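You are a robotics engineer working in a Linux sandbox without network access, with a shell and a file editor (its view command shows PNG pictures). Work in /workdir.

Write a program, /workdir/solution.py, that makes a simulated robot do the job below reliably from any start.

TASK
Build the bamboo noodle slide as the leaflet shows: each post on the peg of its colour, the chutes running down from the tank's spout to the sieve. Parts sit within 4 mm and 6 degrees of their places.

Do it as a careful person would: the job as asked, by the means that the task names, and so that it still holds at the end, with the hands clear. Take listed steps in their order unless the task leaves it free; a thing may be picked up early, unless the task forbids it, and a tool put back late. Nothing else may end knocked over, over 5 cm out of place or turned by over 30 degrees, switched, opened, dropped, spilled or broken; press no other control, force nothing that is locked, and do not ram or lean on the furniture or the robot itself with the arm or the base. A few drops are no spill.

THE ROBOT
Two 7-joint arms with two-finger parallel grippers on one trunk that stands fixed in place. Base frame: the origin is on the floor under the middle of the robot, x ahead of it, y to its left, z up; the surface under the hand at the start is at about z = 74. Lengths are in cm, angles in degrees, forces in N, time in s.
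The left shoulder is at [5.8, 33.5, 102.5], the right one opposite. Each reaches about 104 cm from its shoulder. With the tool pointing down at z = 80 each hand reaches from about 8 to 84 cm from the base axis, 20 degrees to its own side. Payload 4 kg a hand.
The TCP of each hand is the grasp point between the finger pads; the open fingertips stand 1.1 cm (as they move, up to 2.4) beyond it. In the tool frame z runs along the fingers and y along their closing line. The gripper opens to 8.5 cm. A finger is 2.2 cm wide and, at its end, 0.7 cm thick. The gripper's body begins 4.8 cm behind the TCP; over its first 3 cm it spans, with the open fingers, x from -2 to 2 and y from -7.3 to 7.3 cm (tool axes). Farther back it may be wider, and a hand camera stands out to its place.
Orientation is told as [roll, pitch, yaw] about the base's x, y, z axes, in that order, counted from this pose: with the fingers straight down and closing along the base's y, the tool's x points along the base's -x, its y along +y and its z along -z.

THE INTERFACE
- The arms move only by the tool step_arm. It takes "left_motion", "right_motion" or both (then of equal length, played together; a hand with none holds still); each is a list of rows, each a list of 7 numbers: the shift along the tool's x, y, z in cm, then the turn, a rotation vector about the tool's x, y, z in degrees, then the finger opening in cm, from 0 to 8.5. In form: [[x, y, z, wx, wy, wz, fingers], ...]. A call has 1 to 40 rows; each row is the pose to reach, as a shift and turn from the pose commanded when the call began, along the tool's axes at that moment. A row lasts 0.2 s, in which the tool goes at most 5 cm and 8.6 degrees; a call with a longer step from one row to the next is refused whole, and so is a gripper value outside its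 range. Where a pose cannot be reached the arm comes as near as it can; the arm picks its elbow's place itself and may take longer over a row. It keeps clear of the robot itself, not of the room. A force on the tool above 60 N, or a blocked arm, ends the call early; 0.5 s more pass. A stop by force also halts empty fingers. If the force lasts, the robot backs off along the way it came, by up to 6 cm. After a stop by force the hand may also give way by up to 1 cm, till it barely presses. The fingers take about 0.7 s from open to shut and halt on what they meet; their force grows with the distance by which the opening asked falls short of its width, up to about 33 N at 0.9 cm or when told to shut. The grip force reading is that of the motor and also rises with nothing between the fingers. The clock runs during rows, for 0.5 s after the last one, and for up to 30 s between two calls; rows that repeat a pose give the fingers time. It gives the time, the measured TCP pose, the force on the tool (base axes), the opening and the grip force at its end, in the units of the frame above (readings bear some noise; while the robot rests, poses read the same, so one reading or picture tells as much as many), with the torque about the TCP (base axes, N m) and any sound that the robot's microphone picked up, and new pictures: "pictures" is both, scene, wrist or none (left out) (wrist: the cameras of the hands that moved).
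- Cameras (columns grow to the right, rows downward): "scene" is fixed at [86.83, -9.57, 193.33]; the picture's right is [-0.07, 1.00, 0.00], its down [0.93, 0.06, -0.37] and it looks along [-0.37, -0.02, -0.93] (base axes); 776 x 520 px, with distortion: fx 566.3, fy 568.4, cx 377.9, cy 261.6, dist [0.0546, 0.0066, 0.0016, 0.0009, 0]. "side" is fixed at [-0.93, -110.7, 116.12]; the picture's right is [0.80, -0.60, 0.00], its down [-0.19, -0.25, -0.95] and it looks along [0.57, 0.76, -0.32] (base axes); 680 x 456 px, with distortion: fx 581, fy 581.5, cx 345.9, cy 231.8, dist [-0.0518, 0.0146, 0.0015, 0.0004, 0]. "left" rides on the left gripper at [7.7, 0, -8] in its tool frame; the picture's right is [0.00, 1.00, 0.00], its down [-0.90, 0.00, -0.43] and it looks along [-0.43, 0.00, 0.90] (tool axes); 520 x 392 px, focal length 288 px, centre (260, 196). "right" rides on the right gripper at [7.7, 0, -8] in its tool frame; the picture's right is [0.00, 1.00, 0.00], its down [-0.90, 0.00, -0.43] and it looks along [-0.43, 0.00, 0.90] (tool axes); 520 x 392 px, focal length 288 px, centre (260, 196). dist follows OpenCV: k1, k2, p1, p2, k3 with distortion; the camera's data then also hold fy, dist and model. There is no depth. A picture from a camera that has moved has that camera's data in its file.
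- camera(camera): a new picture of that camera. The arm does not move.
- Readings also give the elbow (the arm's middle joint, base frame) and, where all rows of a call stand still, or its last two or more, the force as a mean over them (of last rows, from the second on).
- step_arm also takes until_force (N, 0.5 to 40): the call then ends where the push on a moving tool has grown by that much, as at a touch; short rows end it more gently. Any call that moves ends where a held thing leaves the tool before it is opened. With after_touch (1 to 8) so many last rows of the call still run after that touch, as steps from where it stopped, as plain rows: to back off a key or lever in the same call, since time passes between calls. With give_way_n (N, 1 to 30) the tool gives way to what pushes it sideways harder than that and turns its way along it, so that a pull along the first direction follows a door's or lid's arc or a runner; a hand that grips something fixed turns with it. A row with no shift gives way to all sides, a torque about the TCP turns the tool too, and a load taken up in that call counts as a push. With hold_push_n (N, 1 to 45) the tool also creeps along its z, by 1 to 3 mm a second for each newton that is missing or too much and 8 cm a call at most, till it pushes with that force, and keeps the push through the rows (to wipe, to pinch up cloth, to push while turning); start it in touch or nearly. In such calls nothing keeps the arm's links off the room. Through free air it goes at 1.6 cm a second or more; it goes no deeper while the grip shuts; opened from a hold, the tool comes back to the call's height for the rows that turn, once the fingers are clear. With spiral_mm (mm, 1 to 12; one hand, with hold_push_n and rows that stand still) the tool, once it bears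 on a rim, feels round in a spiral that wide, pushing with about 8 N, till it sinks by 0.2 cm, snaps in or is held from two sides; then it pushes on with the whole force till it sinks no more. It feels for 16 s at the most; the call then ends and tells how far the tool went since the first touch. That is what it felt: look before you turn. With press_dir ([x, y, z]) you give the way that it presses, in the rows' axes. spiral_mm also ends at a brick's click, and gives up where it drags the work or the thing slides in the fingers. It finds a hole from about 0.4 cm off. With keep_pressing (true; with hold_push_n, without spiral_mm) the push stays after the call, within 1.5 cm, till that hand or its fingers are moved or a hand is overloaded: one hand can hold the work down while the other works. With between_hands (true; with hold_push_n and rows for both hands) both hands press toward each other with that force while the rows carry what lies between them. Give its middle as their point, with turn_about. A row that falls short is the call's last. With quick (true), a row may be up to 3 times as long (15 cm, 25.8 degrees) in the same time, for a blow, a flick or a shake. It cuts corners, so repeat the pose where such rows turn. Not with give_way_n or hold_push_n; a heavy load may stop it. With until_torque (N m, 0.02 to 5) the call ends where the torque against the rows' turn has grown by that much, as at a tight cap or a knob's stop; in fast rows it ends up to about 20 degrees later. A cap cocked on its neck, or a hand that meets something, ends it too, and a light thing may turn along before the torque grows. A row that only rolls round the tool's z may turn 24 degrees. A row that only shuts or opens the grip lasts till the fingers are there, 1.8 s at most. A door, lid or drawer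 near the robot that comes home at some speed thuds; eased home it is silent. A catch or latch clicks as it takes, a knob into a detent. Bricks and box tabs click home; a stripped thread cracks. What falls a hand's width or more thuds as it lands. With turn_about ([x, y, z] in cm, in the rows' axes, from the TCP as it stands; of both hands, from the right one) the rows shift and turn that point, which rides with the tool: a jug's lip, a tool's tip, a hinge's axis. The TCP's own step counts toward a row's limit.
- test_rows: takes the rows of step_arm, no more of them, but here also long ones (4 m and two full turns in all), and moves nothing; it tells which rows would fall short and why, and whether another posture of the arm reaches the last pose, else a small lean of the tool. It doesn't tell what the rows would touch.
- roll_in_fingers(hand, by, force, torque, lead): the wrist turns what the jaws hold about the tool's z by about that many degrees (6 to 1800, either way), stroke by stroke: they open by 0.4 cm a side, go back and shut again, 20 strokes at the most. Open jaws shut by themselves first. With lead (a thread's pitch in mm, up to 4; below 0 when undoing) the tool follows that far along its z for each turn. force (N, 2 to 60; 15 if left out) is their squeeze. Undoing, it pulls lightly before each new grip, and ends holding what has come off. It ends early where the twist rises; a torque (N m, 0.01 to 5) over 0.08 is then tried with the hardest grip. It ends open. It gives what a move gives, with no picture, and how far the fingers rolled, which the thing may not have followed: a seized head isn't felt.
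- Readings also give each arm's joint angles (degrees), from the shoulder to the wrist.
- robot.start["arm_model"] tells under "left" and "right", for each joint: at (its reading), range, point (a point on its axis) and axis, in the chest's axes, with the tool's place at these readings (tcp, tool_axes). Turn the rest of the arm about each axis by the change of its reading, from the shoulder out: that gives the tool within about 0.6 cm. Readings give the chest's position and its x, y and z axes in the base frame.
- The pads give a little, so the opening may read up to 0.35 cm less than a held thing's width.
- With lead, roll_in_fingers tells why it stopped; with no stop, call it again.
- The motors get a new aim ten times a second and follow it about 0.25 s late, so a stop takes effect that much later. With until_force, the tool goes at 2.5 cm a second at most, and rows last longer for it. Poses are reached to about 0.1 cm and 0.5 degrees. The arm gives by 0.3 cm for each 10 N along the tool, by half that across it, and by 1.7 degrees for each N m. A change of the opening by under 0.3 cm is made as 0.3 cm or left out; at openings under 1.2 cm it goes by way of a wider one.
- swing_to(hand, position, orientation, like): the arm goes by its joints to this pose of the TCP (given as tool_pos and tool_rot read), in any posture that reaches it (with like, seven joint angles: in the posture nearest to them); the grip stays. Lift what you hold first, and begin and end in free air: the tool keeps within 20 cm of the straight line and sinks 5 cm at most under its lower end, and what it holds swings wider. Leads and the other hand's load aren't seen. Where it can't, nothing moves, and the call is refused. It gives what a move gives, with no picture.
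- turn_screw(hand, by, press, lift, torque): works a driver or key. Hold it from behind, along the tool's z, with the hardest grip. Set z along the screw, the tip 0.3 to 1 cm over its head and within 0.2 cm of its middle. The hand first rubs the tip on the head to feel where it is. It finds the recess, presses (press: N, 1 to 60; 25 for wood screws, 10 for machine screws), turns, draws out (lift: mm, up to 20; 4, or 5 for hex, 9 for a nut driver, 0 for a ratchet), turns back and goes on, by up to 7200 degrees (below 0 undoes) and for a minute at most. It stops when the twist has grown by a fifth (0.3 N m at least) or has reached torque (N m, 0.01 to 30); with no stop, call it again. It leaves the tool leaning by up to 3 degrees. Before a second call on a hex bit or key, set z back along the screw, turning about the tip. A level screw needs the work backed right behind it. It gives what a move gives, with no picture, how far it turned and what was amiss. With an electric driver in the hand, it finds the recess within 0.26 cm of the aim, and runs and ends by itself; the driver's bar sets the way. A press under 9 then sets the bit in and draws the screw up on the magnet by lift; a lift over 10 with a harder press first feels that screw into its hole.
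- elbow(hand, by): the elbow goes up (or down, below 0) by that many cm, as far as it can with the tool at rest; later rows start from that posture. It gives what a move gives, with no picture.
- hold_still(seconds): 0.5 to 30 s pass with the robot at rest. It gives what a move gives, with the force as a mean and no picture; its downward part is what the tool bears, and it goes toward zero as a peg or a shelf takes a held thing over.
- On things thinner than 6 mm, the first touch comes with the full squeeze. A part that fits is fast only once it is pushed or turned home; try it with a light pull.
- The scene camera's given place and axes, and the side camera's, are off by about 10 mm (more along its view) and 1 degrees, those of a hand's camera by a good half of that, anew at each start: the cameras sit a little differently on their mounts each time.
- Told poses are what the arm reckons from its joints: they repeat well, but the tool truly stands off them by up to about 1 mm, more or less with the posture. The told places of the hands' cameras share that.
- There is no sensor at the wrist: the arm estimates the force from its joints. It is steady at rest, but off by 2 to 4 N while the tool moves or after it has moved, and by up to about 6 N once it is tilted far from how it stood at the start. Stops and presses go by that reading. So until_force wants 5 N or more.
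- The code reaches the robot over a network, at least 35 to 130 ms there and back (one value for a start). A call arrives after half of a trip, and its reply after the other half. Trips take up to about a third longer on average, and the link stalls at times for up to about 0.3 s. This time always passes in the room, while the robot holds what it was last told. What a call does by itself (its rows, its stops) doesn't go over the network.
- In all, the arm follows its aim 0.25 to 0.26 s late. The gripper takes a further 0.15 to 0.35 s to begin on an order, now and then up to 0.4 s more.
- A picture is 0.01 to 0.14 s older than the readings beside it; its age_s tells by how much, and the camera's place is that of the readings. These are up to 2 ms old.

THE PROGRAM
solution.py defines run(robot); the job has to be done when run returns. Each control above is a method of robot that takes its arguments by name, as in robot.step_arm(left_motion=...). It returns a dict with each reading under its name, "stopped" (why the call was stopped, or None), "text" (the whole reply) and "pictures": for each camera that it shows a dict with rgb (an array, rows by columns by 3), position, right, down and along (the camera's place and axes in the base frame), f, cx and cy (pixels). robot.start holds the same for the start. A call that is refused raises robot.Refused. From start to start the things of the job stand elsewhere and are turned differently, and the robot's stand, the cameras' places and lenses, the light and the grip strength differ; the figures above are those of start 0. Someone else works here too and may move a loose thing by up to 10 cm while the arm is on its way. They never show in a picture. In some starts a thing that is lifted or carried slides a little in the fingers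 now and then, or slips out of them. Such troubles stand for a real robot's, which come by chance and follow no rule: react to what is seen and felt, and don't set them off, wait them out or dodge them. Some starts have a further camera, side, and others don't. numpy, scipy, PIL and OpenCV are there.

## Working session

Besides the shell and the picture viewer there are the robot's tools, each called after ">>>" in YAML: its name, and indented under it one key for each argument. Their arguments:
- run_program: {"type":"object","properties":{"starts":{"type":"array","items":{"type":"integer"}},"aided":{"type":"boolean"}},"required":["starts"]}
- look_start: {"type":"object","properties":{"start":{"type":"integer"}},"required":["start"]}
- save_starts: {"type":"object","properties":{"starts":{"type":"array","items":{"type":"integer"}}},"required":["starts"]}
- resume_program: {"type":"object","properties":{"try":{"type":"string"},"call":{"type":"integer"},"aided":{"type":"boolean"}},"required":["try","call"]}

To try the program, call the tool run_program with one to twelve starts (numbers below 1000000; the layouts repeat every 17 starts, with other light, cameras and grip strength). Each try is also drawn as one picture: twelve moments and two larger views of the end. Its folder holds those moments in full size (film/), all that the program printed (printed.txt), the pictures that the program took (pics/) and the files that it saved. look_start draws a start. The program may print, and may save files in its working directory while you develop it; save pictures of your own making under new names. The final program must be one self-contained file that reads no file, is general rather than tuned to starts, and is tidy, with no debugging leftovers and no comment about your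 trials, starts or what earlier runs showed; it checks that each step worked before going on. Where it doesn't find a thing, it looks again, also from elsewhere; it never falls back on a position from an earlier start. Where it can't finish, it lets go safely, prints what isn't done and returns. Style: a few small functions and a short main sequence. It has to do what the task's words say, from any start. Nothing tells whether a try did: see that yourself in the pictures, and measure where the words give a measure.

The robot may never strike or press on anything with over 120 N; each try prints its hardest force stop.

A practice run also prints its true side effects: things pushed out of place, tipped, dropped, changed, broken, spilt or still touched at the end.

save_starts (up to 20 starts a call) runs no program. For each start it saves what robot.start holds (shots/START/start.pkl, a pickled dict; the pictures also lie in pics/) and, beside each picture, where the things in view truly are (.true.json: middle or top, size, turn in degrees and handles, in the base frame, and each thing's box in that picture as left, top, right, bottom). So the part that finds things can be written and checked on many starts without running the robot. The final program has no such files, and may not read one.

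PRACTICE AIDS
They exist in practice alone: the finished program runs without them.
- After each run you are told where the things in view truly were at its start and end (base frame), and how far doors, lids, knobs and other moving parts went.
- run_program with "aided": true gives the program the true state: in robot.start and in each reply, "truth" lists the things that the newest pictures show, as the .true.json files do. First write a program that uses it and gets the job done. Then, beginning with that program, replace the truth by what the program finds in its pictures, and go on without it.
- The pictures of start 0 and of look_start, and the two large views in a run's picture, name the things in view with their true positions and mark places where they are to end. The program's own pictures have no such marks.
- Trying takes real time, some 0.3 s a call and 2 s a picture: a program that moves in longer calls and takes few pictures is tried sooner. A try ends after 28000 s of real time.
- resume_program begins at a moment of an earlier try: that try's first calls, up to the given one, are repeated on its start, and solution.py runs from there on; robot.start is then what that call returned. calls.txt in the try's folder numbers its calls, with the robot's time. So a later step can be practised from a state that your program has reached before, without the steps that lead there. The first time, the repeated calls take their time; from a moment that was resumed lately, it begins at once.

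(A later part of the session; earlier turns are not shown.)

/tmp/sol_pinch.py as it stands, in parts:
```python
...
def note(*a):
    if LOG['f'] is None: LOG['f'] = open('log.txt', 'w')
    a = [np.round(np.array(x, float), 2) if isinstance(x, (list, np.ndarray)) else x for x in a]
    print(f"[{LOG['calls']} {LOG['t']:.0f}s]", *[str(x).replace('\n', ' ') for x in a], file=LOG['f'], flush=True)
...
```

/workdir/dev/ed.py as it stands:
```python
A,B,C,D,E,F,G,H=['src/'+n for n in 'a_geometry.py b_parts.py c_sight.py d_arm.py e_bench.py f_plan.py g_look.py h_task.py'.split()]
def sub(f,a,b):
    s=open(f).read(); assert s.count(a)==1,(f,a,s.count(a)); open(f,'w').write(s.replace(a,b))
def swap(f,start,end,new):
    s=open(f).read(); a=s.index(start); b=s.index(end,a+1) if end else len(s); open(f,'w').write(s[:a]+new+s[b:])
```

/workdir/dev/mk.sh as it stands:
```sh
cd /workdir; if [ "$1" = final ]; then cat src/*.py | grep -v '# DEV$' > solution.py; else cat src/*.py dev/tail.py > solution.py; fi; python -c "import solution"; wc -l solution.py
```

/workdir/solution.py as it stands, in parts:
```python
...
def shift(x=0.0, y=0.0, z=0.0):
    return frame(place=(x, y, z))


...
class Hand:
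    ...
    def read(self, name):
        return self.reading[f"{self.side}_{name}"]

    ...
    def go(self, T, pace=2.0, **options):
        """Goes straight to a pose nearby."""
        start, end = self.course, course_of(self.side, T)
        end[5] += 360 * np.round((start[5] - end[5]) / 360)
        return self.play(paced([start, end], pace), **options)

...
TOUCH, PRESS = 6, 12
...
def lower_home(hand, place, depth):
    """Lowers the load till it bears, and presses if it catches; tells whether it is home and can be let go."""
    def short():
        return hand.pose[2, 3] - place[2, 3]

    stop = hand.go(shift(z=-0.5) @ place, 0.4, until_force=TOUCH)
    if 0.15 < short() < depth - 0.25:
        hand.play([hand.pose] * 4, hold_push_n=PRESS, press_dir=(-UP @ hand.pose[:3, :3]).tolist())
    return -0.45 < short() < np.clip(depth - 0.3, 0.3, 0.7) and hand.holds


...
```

```bash
cd /workdir && cat > dev/unused.py <<'EOF'
import ast,collections,re
src=open('solution.py').read(); t=ast.parse(src)
loads=collections.Counter()
for n in ast.walk(t):
    if isinstance(n,ast.Name) and isinstance(n.ctx,ast.Load): loads[n.id]+=1
    if isinstance(n,ast.Attribute) and isinstance(n.ctx,ast.Load): loads[n.attr]+=1
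for n in ast.walk(t):
    if isinstance(n,(ast.FunctionDef,ast.ClassDef)) and not loads[n.name] and not n.name.startswith('__'): print('unused def',n.name)
    if isinstance(n,(ast.Import,ast.ImportFrom)):
        for a in n.names:
            if not loads[a.asname or a.name]: print('unused import',a.name)
    if isinstance(n,ast.Attribute) and isinstance(n.ctx,ast.Store) and not loads[n.attr]: print('unused attr',n.attr)
for n in t.body:
    if isinstance(n,ast.Assign):
        for m in ast.walk(n):
            if isinstance(m,ast.Name) and isinstance(m.ctx,ast.Store) and not loads[m.id]: print('unused global',m.id)
for f in ast.walk(t):
    if isinstance(f,ast.FunctionDef):
        st={m.id for m in ast.walk(f) if isinstance(m,ast.Name) and isinstance(m.ctx,ast.Store)}|{a.arg for a in f.args.args}
        ld={m.id for m in ast.walk(f) if isinstance(m,ast.Name) and isinstance(m.ctx,ast.Load)}
        if st-ld-{'_','self'}: print('unused local',f.name,st-ld-{'_','self'})
import builtins
st={m.id for m in ast.walk(t) if isinstance(m,ast.Name) and isinstance(m.ctx,ast.Store)}|{a.arg for f in ast.walk(t) if isinstance(f,ast.arguments) for a in f.args+f.kwonlyargs+[x for x in (f.vararg,f.kwarg) if x]}|{n.name for n in ast.walk(t) if isinstance(n,(ast.FunctionDef,ast.ClassDef,ast.ExceptHandler))}|{a.asname or a.name for n in ast.walk(t) if isinstance(n,(ast.Import,ast.ImportFrom)) for a in n.names}|set(dir(builtins))
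print('undefined',{m.id for m in ast.walk(t) if isinstance(m,ast.Name)}-st)
print('longest functions',sorted([(f.end_lineno-f.lineno+1,f.name) for f in ast.walk(t) if isinstance(f,ast.FunctionDef)])[-6:])
EOF
python dev/unused.py; cat src/e_bench.py src/f_plan.py src/g_look.py | grep -v '# DEV$' | head -420
```

```text
unused local lower_home {'stop'}
unused local edges {'eye'}
undefined set()
longest functions [(19, 'peek'), (19, 'plan_move'), (22, 'next_move'), (28, 'leaflet_steps'), (28, 'route'), (33, 'fit')]


# ---------------------------------------------------------------- what stands where

WORK_AREA = np.array([(17, -94), (92, 58)])
LEAST, SURE = 0.17, 0.3  # scores of a search
GONE, THERE = 0.14, 0.25  # shares of matching edges
FLAT = np.array([1, 1, 1e-4, 1e-4, 1e-4, 1])
LANDMARKS = np.array([(*place, BASE_TOP) for place in [*sum(PEGS.values(), []), *CUP_RINGS, TUB_RING]])
KIT = {CHUTE: 3, TUB: 1, SIEVE: 1, TANK: 1, CUP: 2, **{post: 2 for post in POSTS.values()}, LID: 1, SPOUT: 1}
Guess = namedtuple("Guess", "score thing")


def refit(thing, views, others, spread, axes=None):
    """A thing where the views show it, and how well its edges match there."""
    change, match = fit([thing], views, others, spread, axes)
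    return thing.after(change), match


def edge_count(things, views, others):
    """How many of the things' edge points the views should show."""
    return sum(len(outline(view, things, others).points) for view in views)


def track(things, views, others, spread, wider, guesses=(SAME,), axes=None):
    """Fits things close to their poses, unless they match clearly better after a wider fit from a guessed motion."""
    def tried(guess, reach):
        change, match = fit([thing.after(guess) for thing in things], views, others, reach, axes)
        return change @ guess, match

    def support(pair):
        return pair[1] * edge_count([thing.after(pair[0]) for thing in things], views, others) ** 0.25

    near = tried(SAME, spread)
    far = tried(max((tried(guess, wider) for guess in guesses), key=support)[0], spread)
    return far if support(far) > 1.12 * support(near) + 0.06 else near


def sightings(T, views):
    """The base as each view that covers it would place it, starting from a pose, and how well it matches."""
    fits = [(view, refit(Thing(BASE, T), [view], [], FLAT * (1.3, 1.3, 1, 1, 1, 2))[0]) for view in views
            if view.inside(view.project(moved(T, LANDMARKS))[0]).sum() >= 7]
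    return [(view, *refit(base, [view], [], (0.2, 0.2, 0.5, 1, 1, 0.5))) for view, base in fits]


def find_base(views):
    guesses = [T @ end for T in Evidence(views, [], *WORK_AREA).candidates(BASE, 0, TABLE_TOP, 2)
               for end in (SAME, turn(z=180))]
    return Thing(BASE, max(guesses, key=lambda T: sum(match for *_, match in sightings(T, views))))


def calibrate(hands, views, rough):
    """Works out, from how the base shows in the views, where it is and how each camera sits on its hand."""
    def unpack(x):
        for hand, offset in zip(hands, x[3:].reshape(-1, 6)):
            hand.mount = shift(*offset[:3]) @ turn(*offset[3:])
        return shift(*x[:2]) @ rough.T @ turn(z=x[2])

    def misfit(x):
        marks = moved(unpack(x), LANDMARKS)
        errors = [(view.project(marks)[0] - spots)[view.inside(spots)].ravel() / 0.5 for view, spots in seen]
        return np.concatenate([*errors, x[3:] / 0.6])

    seen = [(view, view.project(moved(base.T, LANDMARKS))[0])
            for view, base, match in sightings(rough.T, views) if match > 0.25]
    if any(sum(view.hand is hand for view, _ in seen) < 2 for hand in hands):
        raise Trouble("the base does not show well enough")
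    return Thing(BASE, unpack(least_squares(misfit, np.zeros(3 + 6 * len(hands)), loss="soft_l1").x))


def find_leaflet(views, base):
    """The leaflet stands where the views agree on what is printed on its page."""
    def agreed(x, yaw):
        plane = shift(x, base.centre[1], TABLE_TOP) @ turn(z=yaw) @ PAGE @ turn(y=-90) @ shift(y=-40)
        shown = np.array([view.flattened(detail, plane, (40, 160)) for view, detail in zip(views, details)])
        return np.convolve(np.cbrt(shown.sum(0) ** 2 - (shown ** 2).sum(0)).sum(0), np.ones(84), "valid")

    greys = [np.log(view.rgb.mean(2) + 8) for view in views]
    details = [np.clip(cv2.GaussianBlur(g, (0, 0), 2) - cv2.GaussianBlur(g, (0, 0), 7), -0.1, 0.1) for g in greys]
    x, yaw = base.centre[0] + 24, 0
    for xs, yaws in ((np.arange(-12, 13), np.arange(-15, 16, 3)), (np.arange(-3, 4) / 4, np.arange(-2, 3))):
        x, yaw = max(itertools.product(x + xs, yaw + yaws), key=lambda guess: agreed(*guess).max())
    aside = CELL * agreed(x, yaw).argmax() - 19
    rough = Thing(LEAFLET, shift(x, base.centre[1], TABLE_TOP) @ turn(z=yaw) @ shift(y=aside))
    return refit(rough, views, [base], FLAT * (0.3, 1.5, 1, 1, 1, 0.5))[0]


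def ground(points, things, margin):
    """The height of the table, tray or base under each point, with these grown by a margin."""
    heights = np.full(len(points), TABLE_TOP)
    for thing in things:
        if thing.shape in (BASE, *TRAYS):
            half = thing.shape.solids[0].half
            on = (np.abs(moved(inv(thing.T), points)[:, :2]) < half[:2] + margin).all(1)
            heights[on] = TABLE_TOP + 2 * half[2]
    return heights


def judged(thing, views, others, spread=(0.7, 0.7, 0.5, 8, 8, 6)):
    """A guess fitted to the views and scored by its edges, its colours and how it rests on the ground."""
    thing, _ = refit(thing, views, others, spread)
    thing, match = refit(thing, views, others, (0.3, 0.3, 0.3, 5, 5, 3))
    sunk = np.max(ground(thing.skin, others, -0.3) - thing.skin[:, 2])
    score = match * colour_match(thing, views, others) * np.interp(sunk, (0.2, 1.5), (1, 0.5))
    return Guess(0 if overlaps(thing, others) else score, thing)


def settled(thing, others):
    """A thing put exactly on the ground, and exactly level, where it nearly is so."""
    T = thing.T
    for rest in thing.shape.rests:
        up = T[:3, :3] @ rest[2, :3] if thing.shape is not SPOUT else unit(UP - T[:3, 2] * T[2, 2])
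        if angle(up, UP) < 2.5:
            T = nudged(T, np.r_[0, 0, 0, unit(np.cross(up, UP)) * angle(up, UP)], thing.shape.centre)
    skin = moved(T, thing.shape.skin)
    sunk = np.max(ground(skin, others, -0.3) - skin[:, 2])
    return Thing(thing.shape, shift(z=sunk) @ T if abs(sunk) < 0.45 else T)


def overlaps(thing, others):
    near = [other.skin for other in others if norm(other.centre - thing.centre) < other.shape.radius + 2]
    return bool(near) and np.mean(cKDTree(np.vstack(near)).query(thing.skin)[0] < 0.25) > 0.3


def best_of(guesses):
    return max(guesses, key=lambda guess: guess.score)


def right_way_round(guess, views, others):
    """The guess or, if its score and colours are better, a lookalike of it."""
    for other in guess.thing.shape.lookalikes if guess.score > LEAST else ():
        rival = judged(Thing(guess.thing.shape, guess.thing.T @ other), views, others)
        if rival.score + colour_lead(rival.thing, guess.thing, views, others) / 2 > guess.score and rival.score > LEAST:
            guess = rival
    return guess


def as_coloured(thing, views, others):
    """A thing, or a lookalike of it if the colours clearly speak for that."""
    rivals = [Thing(thing.shape, thing.T @ other) for other in thing.shape.lookalikes]
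    leads = [colour_lead(rival, thing, views, others) for rival in rivals]
    return [thing, *rivals][np.argmax([0.3, *leads])]


def search(shape, views, known, area, hints=()):
    """The likeliest place of a shape besides the known things; odd rests are tried if the usual one fails."""
    evidence = Evidence(views, known, *area)
    best = best_of([Guess(-1, None), *(judged(hint, views, known) for hint in hints)])
    heights = (TRAY_TOP / 2, BASE_TOP) if hints else (TRAY_TOP / 2,)
    for rest in range(len(shape.rests)):
        for height in heights:
            guesses = evidence.candidates(shape, rest, TABLE_TOP + height, 4)
            best = best_of([best, *(judged(Thing(shape, T), views, known) for T in guesses)])
        if best.score > SURE:
            break
    return right_way_round(best, views, known)


def find_trays(views, known, area):
    """The trays on the two sides of the base, each turned so that its x points away from the robot."""
    middle, trays = known[0].centre[1], []
    for shape, half in zip(TRAYS, ([(area[0, 0], middle), area[1]], [area[0], (area[1, 0], middle)])):
        guesses = [T @ turn(z=90 * round(-heading(T[:3, 0]) / 90))
                   for T in Evidence(views, known, *np.array(half)).candidates(shape, 0, TABLE_TOP, 5)]
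        tray, match = max((refit(Thing(shape, T), views, known, FLAT * (1.5, 1.5, 1, 1, 1, 4)) for T in guesses),
                          key=lambda pair: pair[1])
        trays += [tray] if match > 0.25 else []
    return trays


# ---------------------------------------------------------------- keeping clear

BACK, LIFT, CRUISE = 4.5, 4.0, 108
Plan = namedtuple("Plan", "cost hand thing grip pick place")
NO_PLAN = Plan(np.inf, *[None] * 5)


@lru_cache(256)
def gripper_boxes(width, opening):
    """Boxes around a gripper whose fingers move between two openings: x from, x to, |y| from, |y| to, and front."""
    tip, inner, outer = fingertips(width), width / 2, opening / 2
    return np.array([(-1.1, 1.1, inner, outer + 0.75, tip), (-1.1, 1.1, inner, outer + 1.45, tip - 0.6),
                     (-1.5, 1.5, inner, outer + 3.0, tip - 3.75), (-2, 2, inner, outer + 3.8, tip - 5.5),
                     (-2, 2, 0, 7.2, -6), (-2, 2, 0, 3.75, -4.8), (-3.75, 3.75, 0, 3.75, -10.5),
                     (6.5, 10.2, 0, 1.4, -8.6), (-5.7, -3, 0, 2, -8.6), (-5, 8.3, 0, 4.8, -14.2)])


def box_gap(boxes, points):
    """The least distance, up to 3 cm, from points in the tool's frame to boxes that reach back to the wrist."""
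    x, y, z = points[:, 0], np.abs(points[:, 1]), points[:, 2]
    near = (y < 11) & (x > -9) & (x < 13) & (z < 5.5) & (z > -38)
    x, y, z = x[near, None], y[near, None], z[near, None]
    gaps = [np.maximum(boxes[:, 0] - x, x - boxes[:, 1]), np.maximum(boxes[:, 2] - y, y - boxes[:, 3]), z - boxes[:, 4]]
    return np.sqrt((np.maximum(gaps, 0) ** 2).sum(0).min(initial=9))


class Room:
    """The things that a hand and its load have to keep clear of; a gripper at work, by a margin at least."""

    def __init__(self, things, margin=0.2):
        self.things, self.margin = things, margin
        points = np.vstack([thing.skin for thing in things])
        self.points = points[points[:, 2] > ground(points, things, 0.1) + 0.1]
        self.tree, self.costs = cKDTree(self.points), {}

    def height(self, points):
        return np.min(points[:, 2] - ground(points, self.things, 0.3))

    def distance(self, points, reach):
        return self.tree.query(points, distance_upper_bound=reach)[0].min()

    def covers(self, thing, way):
        """Whether a part lies across a thing's way out."""
        eye, parts = thing.centre + 300 * way, [other for other in self.things if other.shape.grips]
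        return np.sum(cast(parts, eye, unit(thing.skin - eye))[0] < norm(thing.skin - eye, axis=1) - 1.2) > 8

    def gaps(self, side, T, boxes, load=None):
        """How far an arm with its tool at a pose, and its load, stay from the things and from the ground."""
        corners = np.vstack([np.c_[boxes[:, x], y * boxes[:, 3], boxes[:, 4]] for x in (0, 1) for y in (-1, 1)])
        _, _, (elbow,), (wrist,) = posture(side, T[None])
        arm = np.linspace(wrist, elbow, 8)
        aside = min(box_gap(boxes, moved(inv(T), self.points)), self.distance(arm, 12) - 7)
        above = min(self.height(moved(T, corners)), self.height(arm) - 7)
        if load is not None:
            skin = moved(T @ load.T, load.shape.skin[::4])
            aside, above = min(aside, self.distance(skin, 3)), min(above, self.height(skin))
        return aside, above

    def crowding(self, side, T, grip):
        """The cost of the gripper's nearness to things while it opens or shuts at a pose, or lifts from there."""
        aside, above = self.gaps(side, T, gripper_boxes(grip.width, grip.opening))
        if aside < self.margin or above < 0.6 * self.margin:
            return np.inf
        if T[2, 2] > -0.99:
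            lifted = [self.gaps(side, shift(z=z) @ T, gripper_boxes(grip.width, grip.width))[0] for z in (2.5, 6)]
            aside = min(aside, *lifted)
        return 8 * max(0, 1 - aside / 1.3) ** 2 if aside >= self.margin else np.inf

    def cheapest(self, side, poses, costs, grip, bound=np.inf):
        """Of poses with costs of their own, the one that costs least with its crowding, if under a bound."""
        best = None
        for index in np.argsort(costs):
            if costs[index] >= bound:
                break
            key = side, poses[index].tobytes(), grip.opening
            if key not in self.costs:
                self.costs[key] = self.crowding(side, poses[index], grip)
            cost = costs[index] + self.costs[key]
            if cost < bound:
                bound, best = cost, poses[index]
        return (np.inf if best is None else bound), best


def strain(side, poses):
    """The cost of working at poses, which the arm must also reach when drawn back and when lifted."""
    least = np.min([slack(side, p) for p in (poses, poses @ shift(z=-BACK), shift(z=LIFT + 2) @ poses)], axis=0)
    return np.where(least > 4, 8 * np.maximum(0, 1 - least / 28) ** 2, np.inf)


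@lru_cache
def usable_grips(shape):
    """The grips in which the open fingers pass the shape, and only their pads come to touch it."""
    def usable(grip):
        skin = moved(inv(grip.T), shape.skin)
        return (box_gap(gripper_boxes(grip.opening, grip.opening)[:2], skin) > 0
                and box_gap(gripper_boxes(grip.width + 0.5, grip.width)[2:], skin) > 0.25)

    return list(filter(usable, shape.grips))


def plan_move(hands, thing, goal, room, whim, firm=True, bound=np.inf):
    """The cheapest way to take a thing to a goal in one grip; whims are random costs that vary a second try."""
    grips, best = [grip for grip in usable_grips(thing.shape) if grip.firm or not firm], NO_PLAN
    tools = thing.shape.spins[None] @ np.array([grip.T for grip in grips])[:, None]
    for hand in hands:
        picks, places = thing.T @ tools, goal @ tools
        pick_costs, place_costs = strain(hand.side, picks) + whim(picks.shape[:2]), strain(hand.side, places)
        own = np.array([grip.cost for grip in grips]) + whim(len(grips))
        floors = own + pick_costs.min(1) + place_costs.min(1)
        for k in np.argsort(floors):
            spare = min(bound, best.cost) - own[k]
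            if floors[k] >= spare + own[k]:
                break
            first, pick = room.cheapest(hand.side, picks[k], pick_costs[k], grips[k], spare - place_costs[k].min())
            if pick is not None:
                second, place = room.cheapest(hand.side, places[k], place_costs[k], grips[k], spare - first)
                if place is not None:
                    best = Plan(own[k] + first + second, hand, thing, grips[k], pick, place)
    return best


def free_spots(shape, rest, room, area, near):
    """Poses for a resting shape on level ground; first the roomy ones clear of the base, central and near a point."""
    (edge, right), (_, left) = area
    flat, base, spots = cKDTree(room.points[:, :2]), cKDTree(room.things[0].skin[:, :2]), []
    yaws = (0,) if shape.is_round and abs(rest[2, 2]) > 0.99 else range(0, 360, 45)
    for x, y, yaw in itertools.product(np.arange(edge + 5, 75, 2.0), np.arange(right + 8, left - 8, 2.0), yaws):
        spot = shift(x, y) @ turn(z=yaw) @ rest
        foot = moved(spot, shape.skin[::9])
        space = min(flat.query(foot[:, :2], distance_upper_bound=7)[0].min(), 6, foot[:, 0].min() - edge)
        if space > 2:
            heights = ground(np.vstack([foot + (a, b, 0) for a in (-1, 1) for b in (-1, 1)]), room.things, 0)
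            if np.ptp(heights) == 0 and heights[0] < TABLE_TOP + BASE_TOP - 0.1:
                space += min(base.query(foot[:, :2])[0].min(), 11) / 2
                cost = abs(x - 48) / 10 + np.hypot(x - near[0], y - near[1]) / 12 - space
                spots.append((cost, shift(z=heights[0]) @ spot))
    return [spot for _, spot in sorted(spots, key=lambda pair: pair[0])]


def within_reach(side, courses, wanted):
    """The courses, each moved toward or away from the shoulder as little as it takes to have the wanted slack."""
    out = courses[:, :2] - shoulder(side)[:2]
    way = np.c_[unit(out) * np.sign(48 - norm(out, axis=1, keepdims=True)), np.zeros((len(out), 4))]
    tries = courses[:, None] + np.arange(0, 20, 0.5)[:, None] * way[:, None]
    good = slack(side, poses_of(tries)) >= wanted
    return tries[np.arange(len(tries)), good.argmax(1)] if good.any(1).all() else None


def high_route(hand, goal):
    """Three legs to a high pose that keep above anything that may stand on the table."""
    start, end = hand.course, course_of(hand.side, goal)
    raised = np.r_[start[:2], max(start[2], CRUISE - 2), start[3:]]
    return [start, raised], [raised, end], [end, end]


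def humped(path, clear):
    """A path with heights as low as are clear; it climbs ahead of what is in its way and has no dips."""
    def rising(courses):
        height = min(path[[0, -1], 2])
        for course in courses:
            while height < CRUISE + 20 and not clear(np.r_[course[:2], height, course[3:]][None]):
                height += 1.5
            yield height

    heights, stations = np.minimum([*rising(path)], [*rising(path[::-1])][::-1]), np.arange(len(path))
    heights[[0, -1]] = np.maximum(heights, path[:, 2])[[0, -1]]
    return np.c_[path[:, :2], (heights - 1.5 * np.abs(stations[:, None] - stations)).max(1), path[:, 3:]]


def bowed_paths(hand, path, clear, edge):
    """A path bowed this way and that, and humped; first where a load is low and far from the table's near edge."""
    def hazard(path):
        x, _, z, _ = (poses_of(path) @ [*(hand.load.centre if hand.load else (0, 0, 0)), 1]).T
        return np.mean(z + 0.6 * np.maximum(0, edge + 20 - x))

    arc = np.sin(np.linspace(0, np.pi, len(path)))[:, None] * np.eye(6)[0] * norm(path[-1, :2] - path[0, :2])
    yield from sorted((humped(path + bow * arc, clear) for bow in (0, 0.12, -0.12, 0.24)), key=hazard)


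def line(*stops):
    """Closely spaced courses that run straight from stop to stop."""
    return np.vstack([np.linspace(a, b, int(max(norm((b - a)[:3]) / 1.5, norm((b - a)[3:]) / 6)) + 2)
                      for a, b in zip(stops, stops[1:])])


def way_out(course, clear):
    """The nearest course, at or beside the one given, from which the hand can rise freely."""
    for far, yaw in [(0, 0), *itertools.product((2, 4, 7), range(0, 360, 30))]:
        aside = course + far * np.r_[turn(z=yaw)[:2, 0], 0.5, 0, 0, 0]
        if clear(line(course, aside, np.r_[aside[:2], max(aside[2], CRUISE + 3), aside[3:]])):
            return aside
    return course


def route(hand, goal, room, opening, edge):
    """Three legs to a pose: up, across (level if the hand is empty) and down; or straight to one nearby."""
    def clear(boxes, least, leg):
        leg = within_reach(hand.side, leg, wanted)
        return leg is not None and all((np.array(room.gaps(hand.side, T, boxes, hand.load)) >= least).all()
                                       for T in poses_of(leg))

    start, end = hand.course, course_of(hand.side, goal)
    wanted = min(8, slack(hand.side, poses_of([start, end])).min() - 0.01)
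    width = round(min(hand.read("gripper_width"), WIDE_OPEN), 1)
    openings = (width, width, width) if hand.load else (width, max(width, opening), opening)
    boxes = [gripper_boxes(min(width, each), each) for each in openings]
    first, last = (0.6 * np.minimum(room.gaps(hand.side, poses_of(course), box, hand.load), 1) - 0.01
                   for course, box in ((start, boxes[0]), (end, boxes[2])))
    if len(line(start, end)) < 9 and clear(boxes[1], np.minimum(first, last) / 0.65, line(start, end)):
        return [start] * 2, within_reach(hand.side, line(start, end), wanted), [end] * 2
    leaving, crossing, arriving = (partial(clear, *pair) for pair in zip(boxes, (first, 2, last)))
    for sidestep in (False, True):
        out, back = (way_out(start, leaving), way_out(end, arriving)) if sidestep else (start, end)
        path = line(out, back)
        level = [] if hand.load else [np.c_[path[:, :2], np.full(len(path), path[:, 2].max()), path[:, 3:]]]
        for path in itertools.chain(level, bowed_paths(hand, path, crossing, edge)):
            for floor in path[:, 2].min() + np.arange(0, 30, 1.5):
                path[:, 2] = np.maximum(path[:, 2], floor)
                up, down = line(start, out, path[0]), line(path[-1], back, end)
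                if leaving(up) and crossing(path) and arriving(down):
                    return [within_reach(hand.side, leg, wanted) for leg in (up, path, down)]
    raise Trouble("there is no clear way")


# ---------------------------------------------------------------- moving about and looking

SURVEY = {"right": [(48, -5, -90), (62, -25, -90), (40, -42, -90), (55, -54, -90), (42, -74, 90), (62, -52, 90),
                    (44, -34, 90)],
          "left": [(62, 24, 90), (42, 12, 90), (55, -5, 90), (44, 4, -90), (60, 20, -90), (42, 36, -90)]}
CAMERA = np.array([7.7, 0, -8])
CAMERA_SLANT = 25.6


def sits_at(thing, goal, aside=0.4):
    """Whether a thing is within the task's tolerance of a pose, and no farther aside of it than so much."""
    off, shape, away = inv(goal) @ thing.T, thing.shape, thing.centre - moved(goal, thing.shape.centre)
    turned = min(angle((off @ spin)[:3, 2], UP) for spin in shape.spins) if shape.is_round else norm(turn_of(off))
    return norm(away) < 0.4 and norm(away[:2]) < aside and turned < 6


class Bench:
    """The hands, and what is known to stand where; lost things keep the pose in which they were last seen."""

    def __init__(self, robot):
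        self.hands = [Hand(robot, side) for side in SURVEY]
        self.base, self.area, self.surveyed = None, WORK_AREA, False
        self.setbacks, self.random = 0, np.random.default_rng(0)
        self.fixtures, self.loose, self.lost, self.built = [], [], [], {}

    def things(self, *without):
```

```bash
cd /workdir && cat > /tmp/e2.py <<'EOF'
exec(open('dev/ed.py').read())
sub(H, '''    stop = hand.go(shift(z=-0.5) @ place, 0.4, until_force=TOUCH)
    note("touch", bool(stop),''', '''    hand.go(shift(z=-0.5) @ place, 0.4, until_force=TOUCH)
    note("touch", bool(hand.reading["stopped"]),''')
EOF
python /tmp/e2.py && sh dev/mk.sh final && python dev/unused.py && md5sum solution.py && cp solution.py /tmp/final_a.py
```

```text
2004 solution.py
unused local edges {'eye'}
undefined set()
longest functions [(19, 'peek'), (19, 'plan_move'), (22, 'next_move'), (28, 'leaflet_steps'), (28, 'route'), (33, 'fit')]
8385042f2c81ed33aceeea5bcea59e6a  solution.py
```

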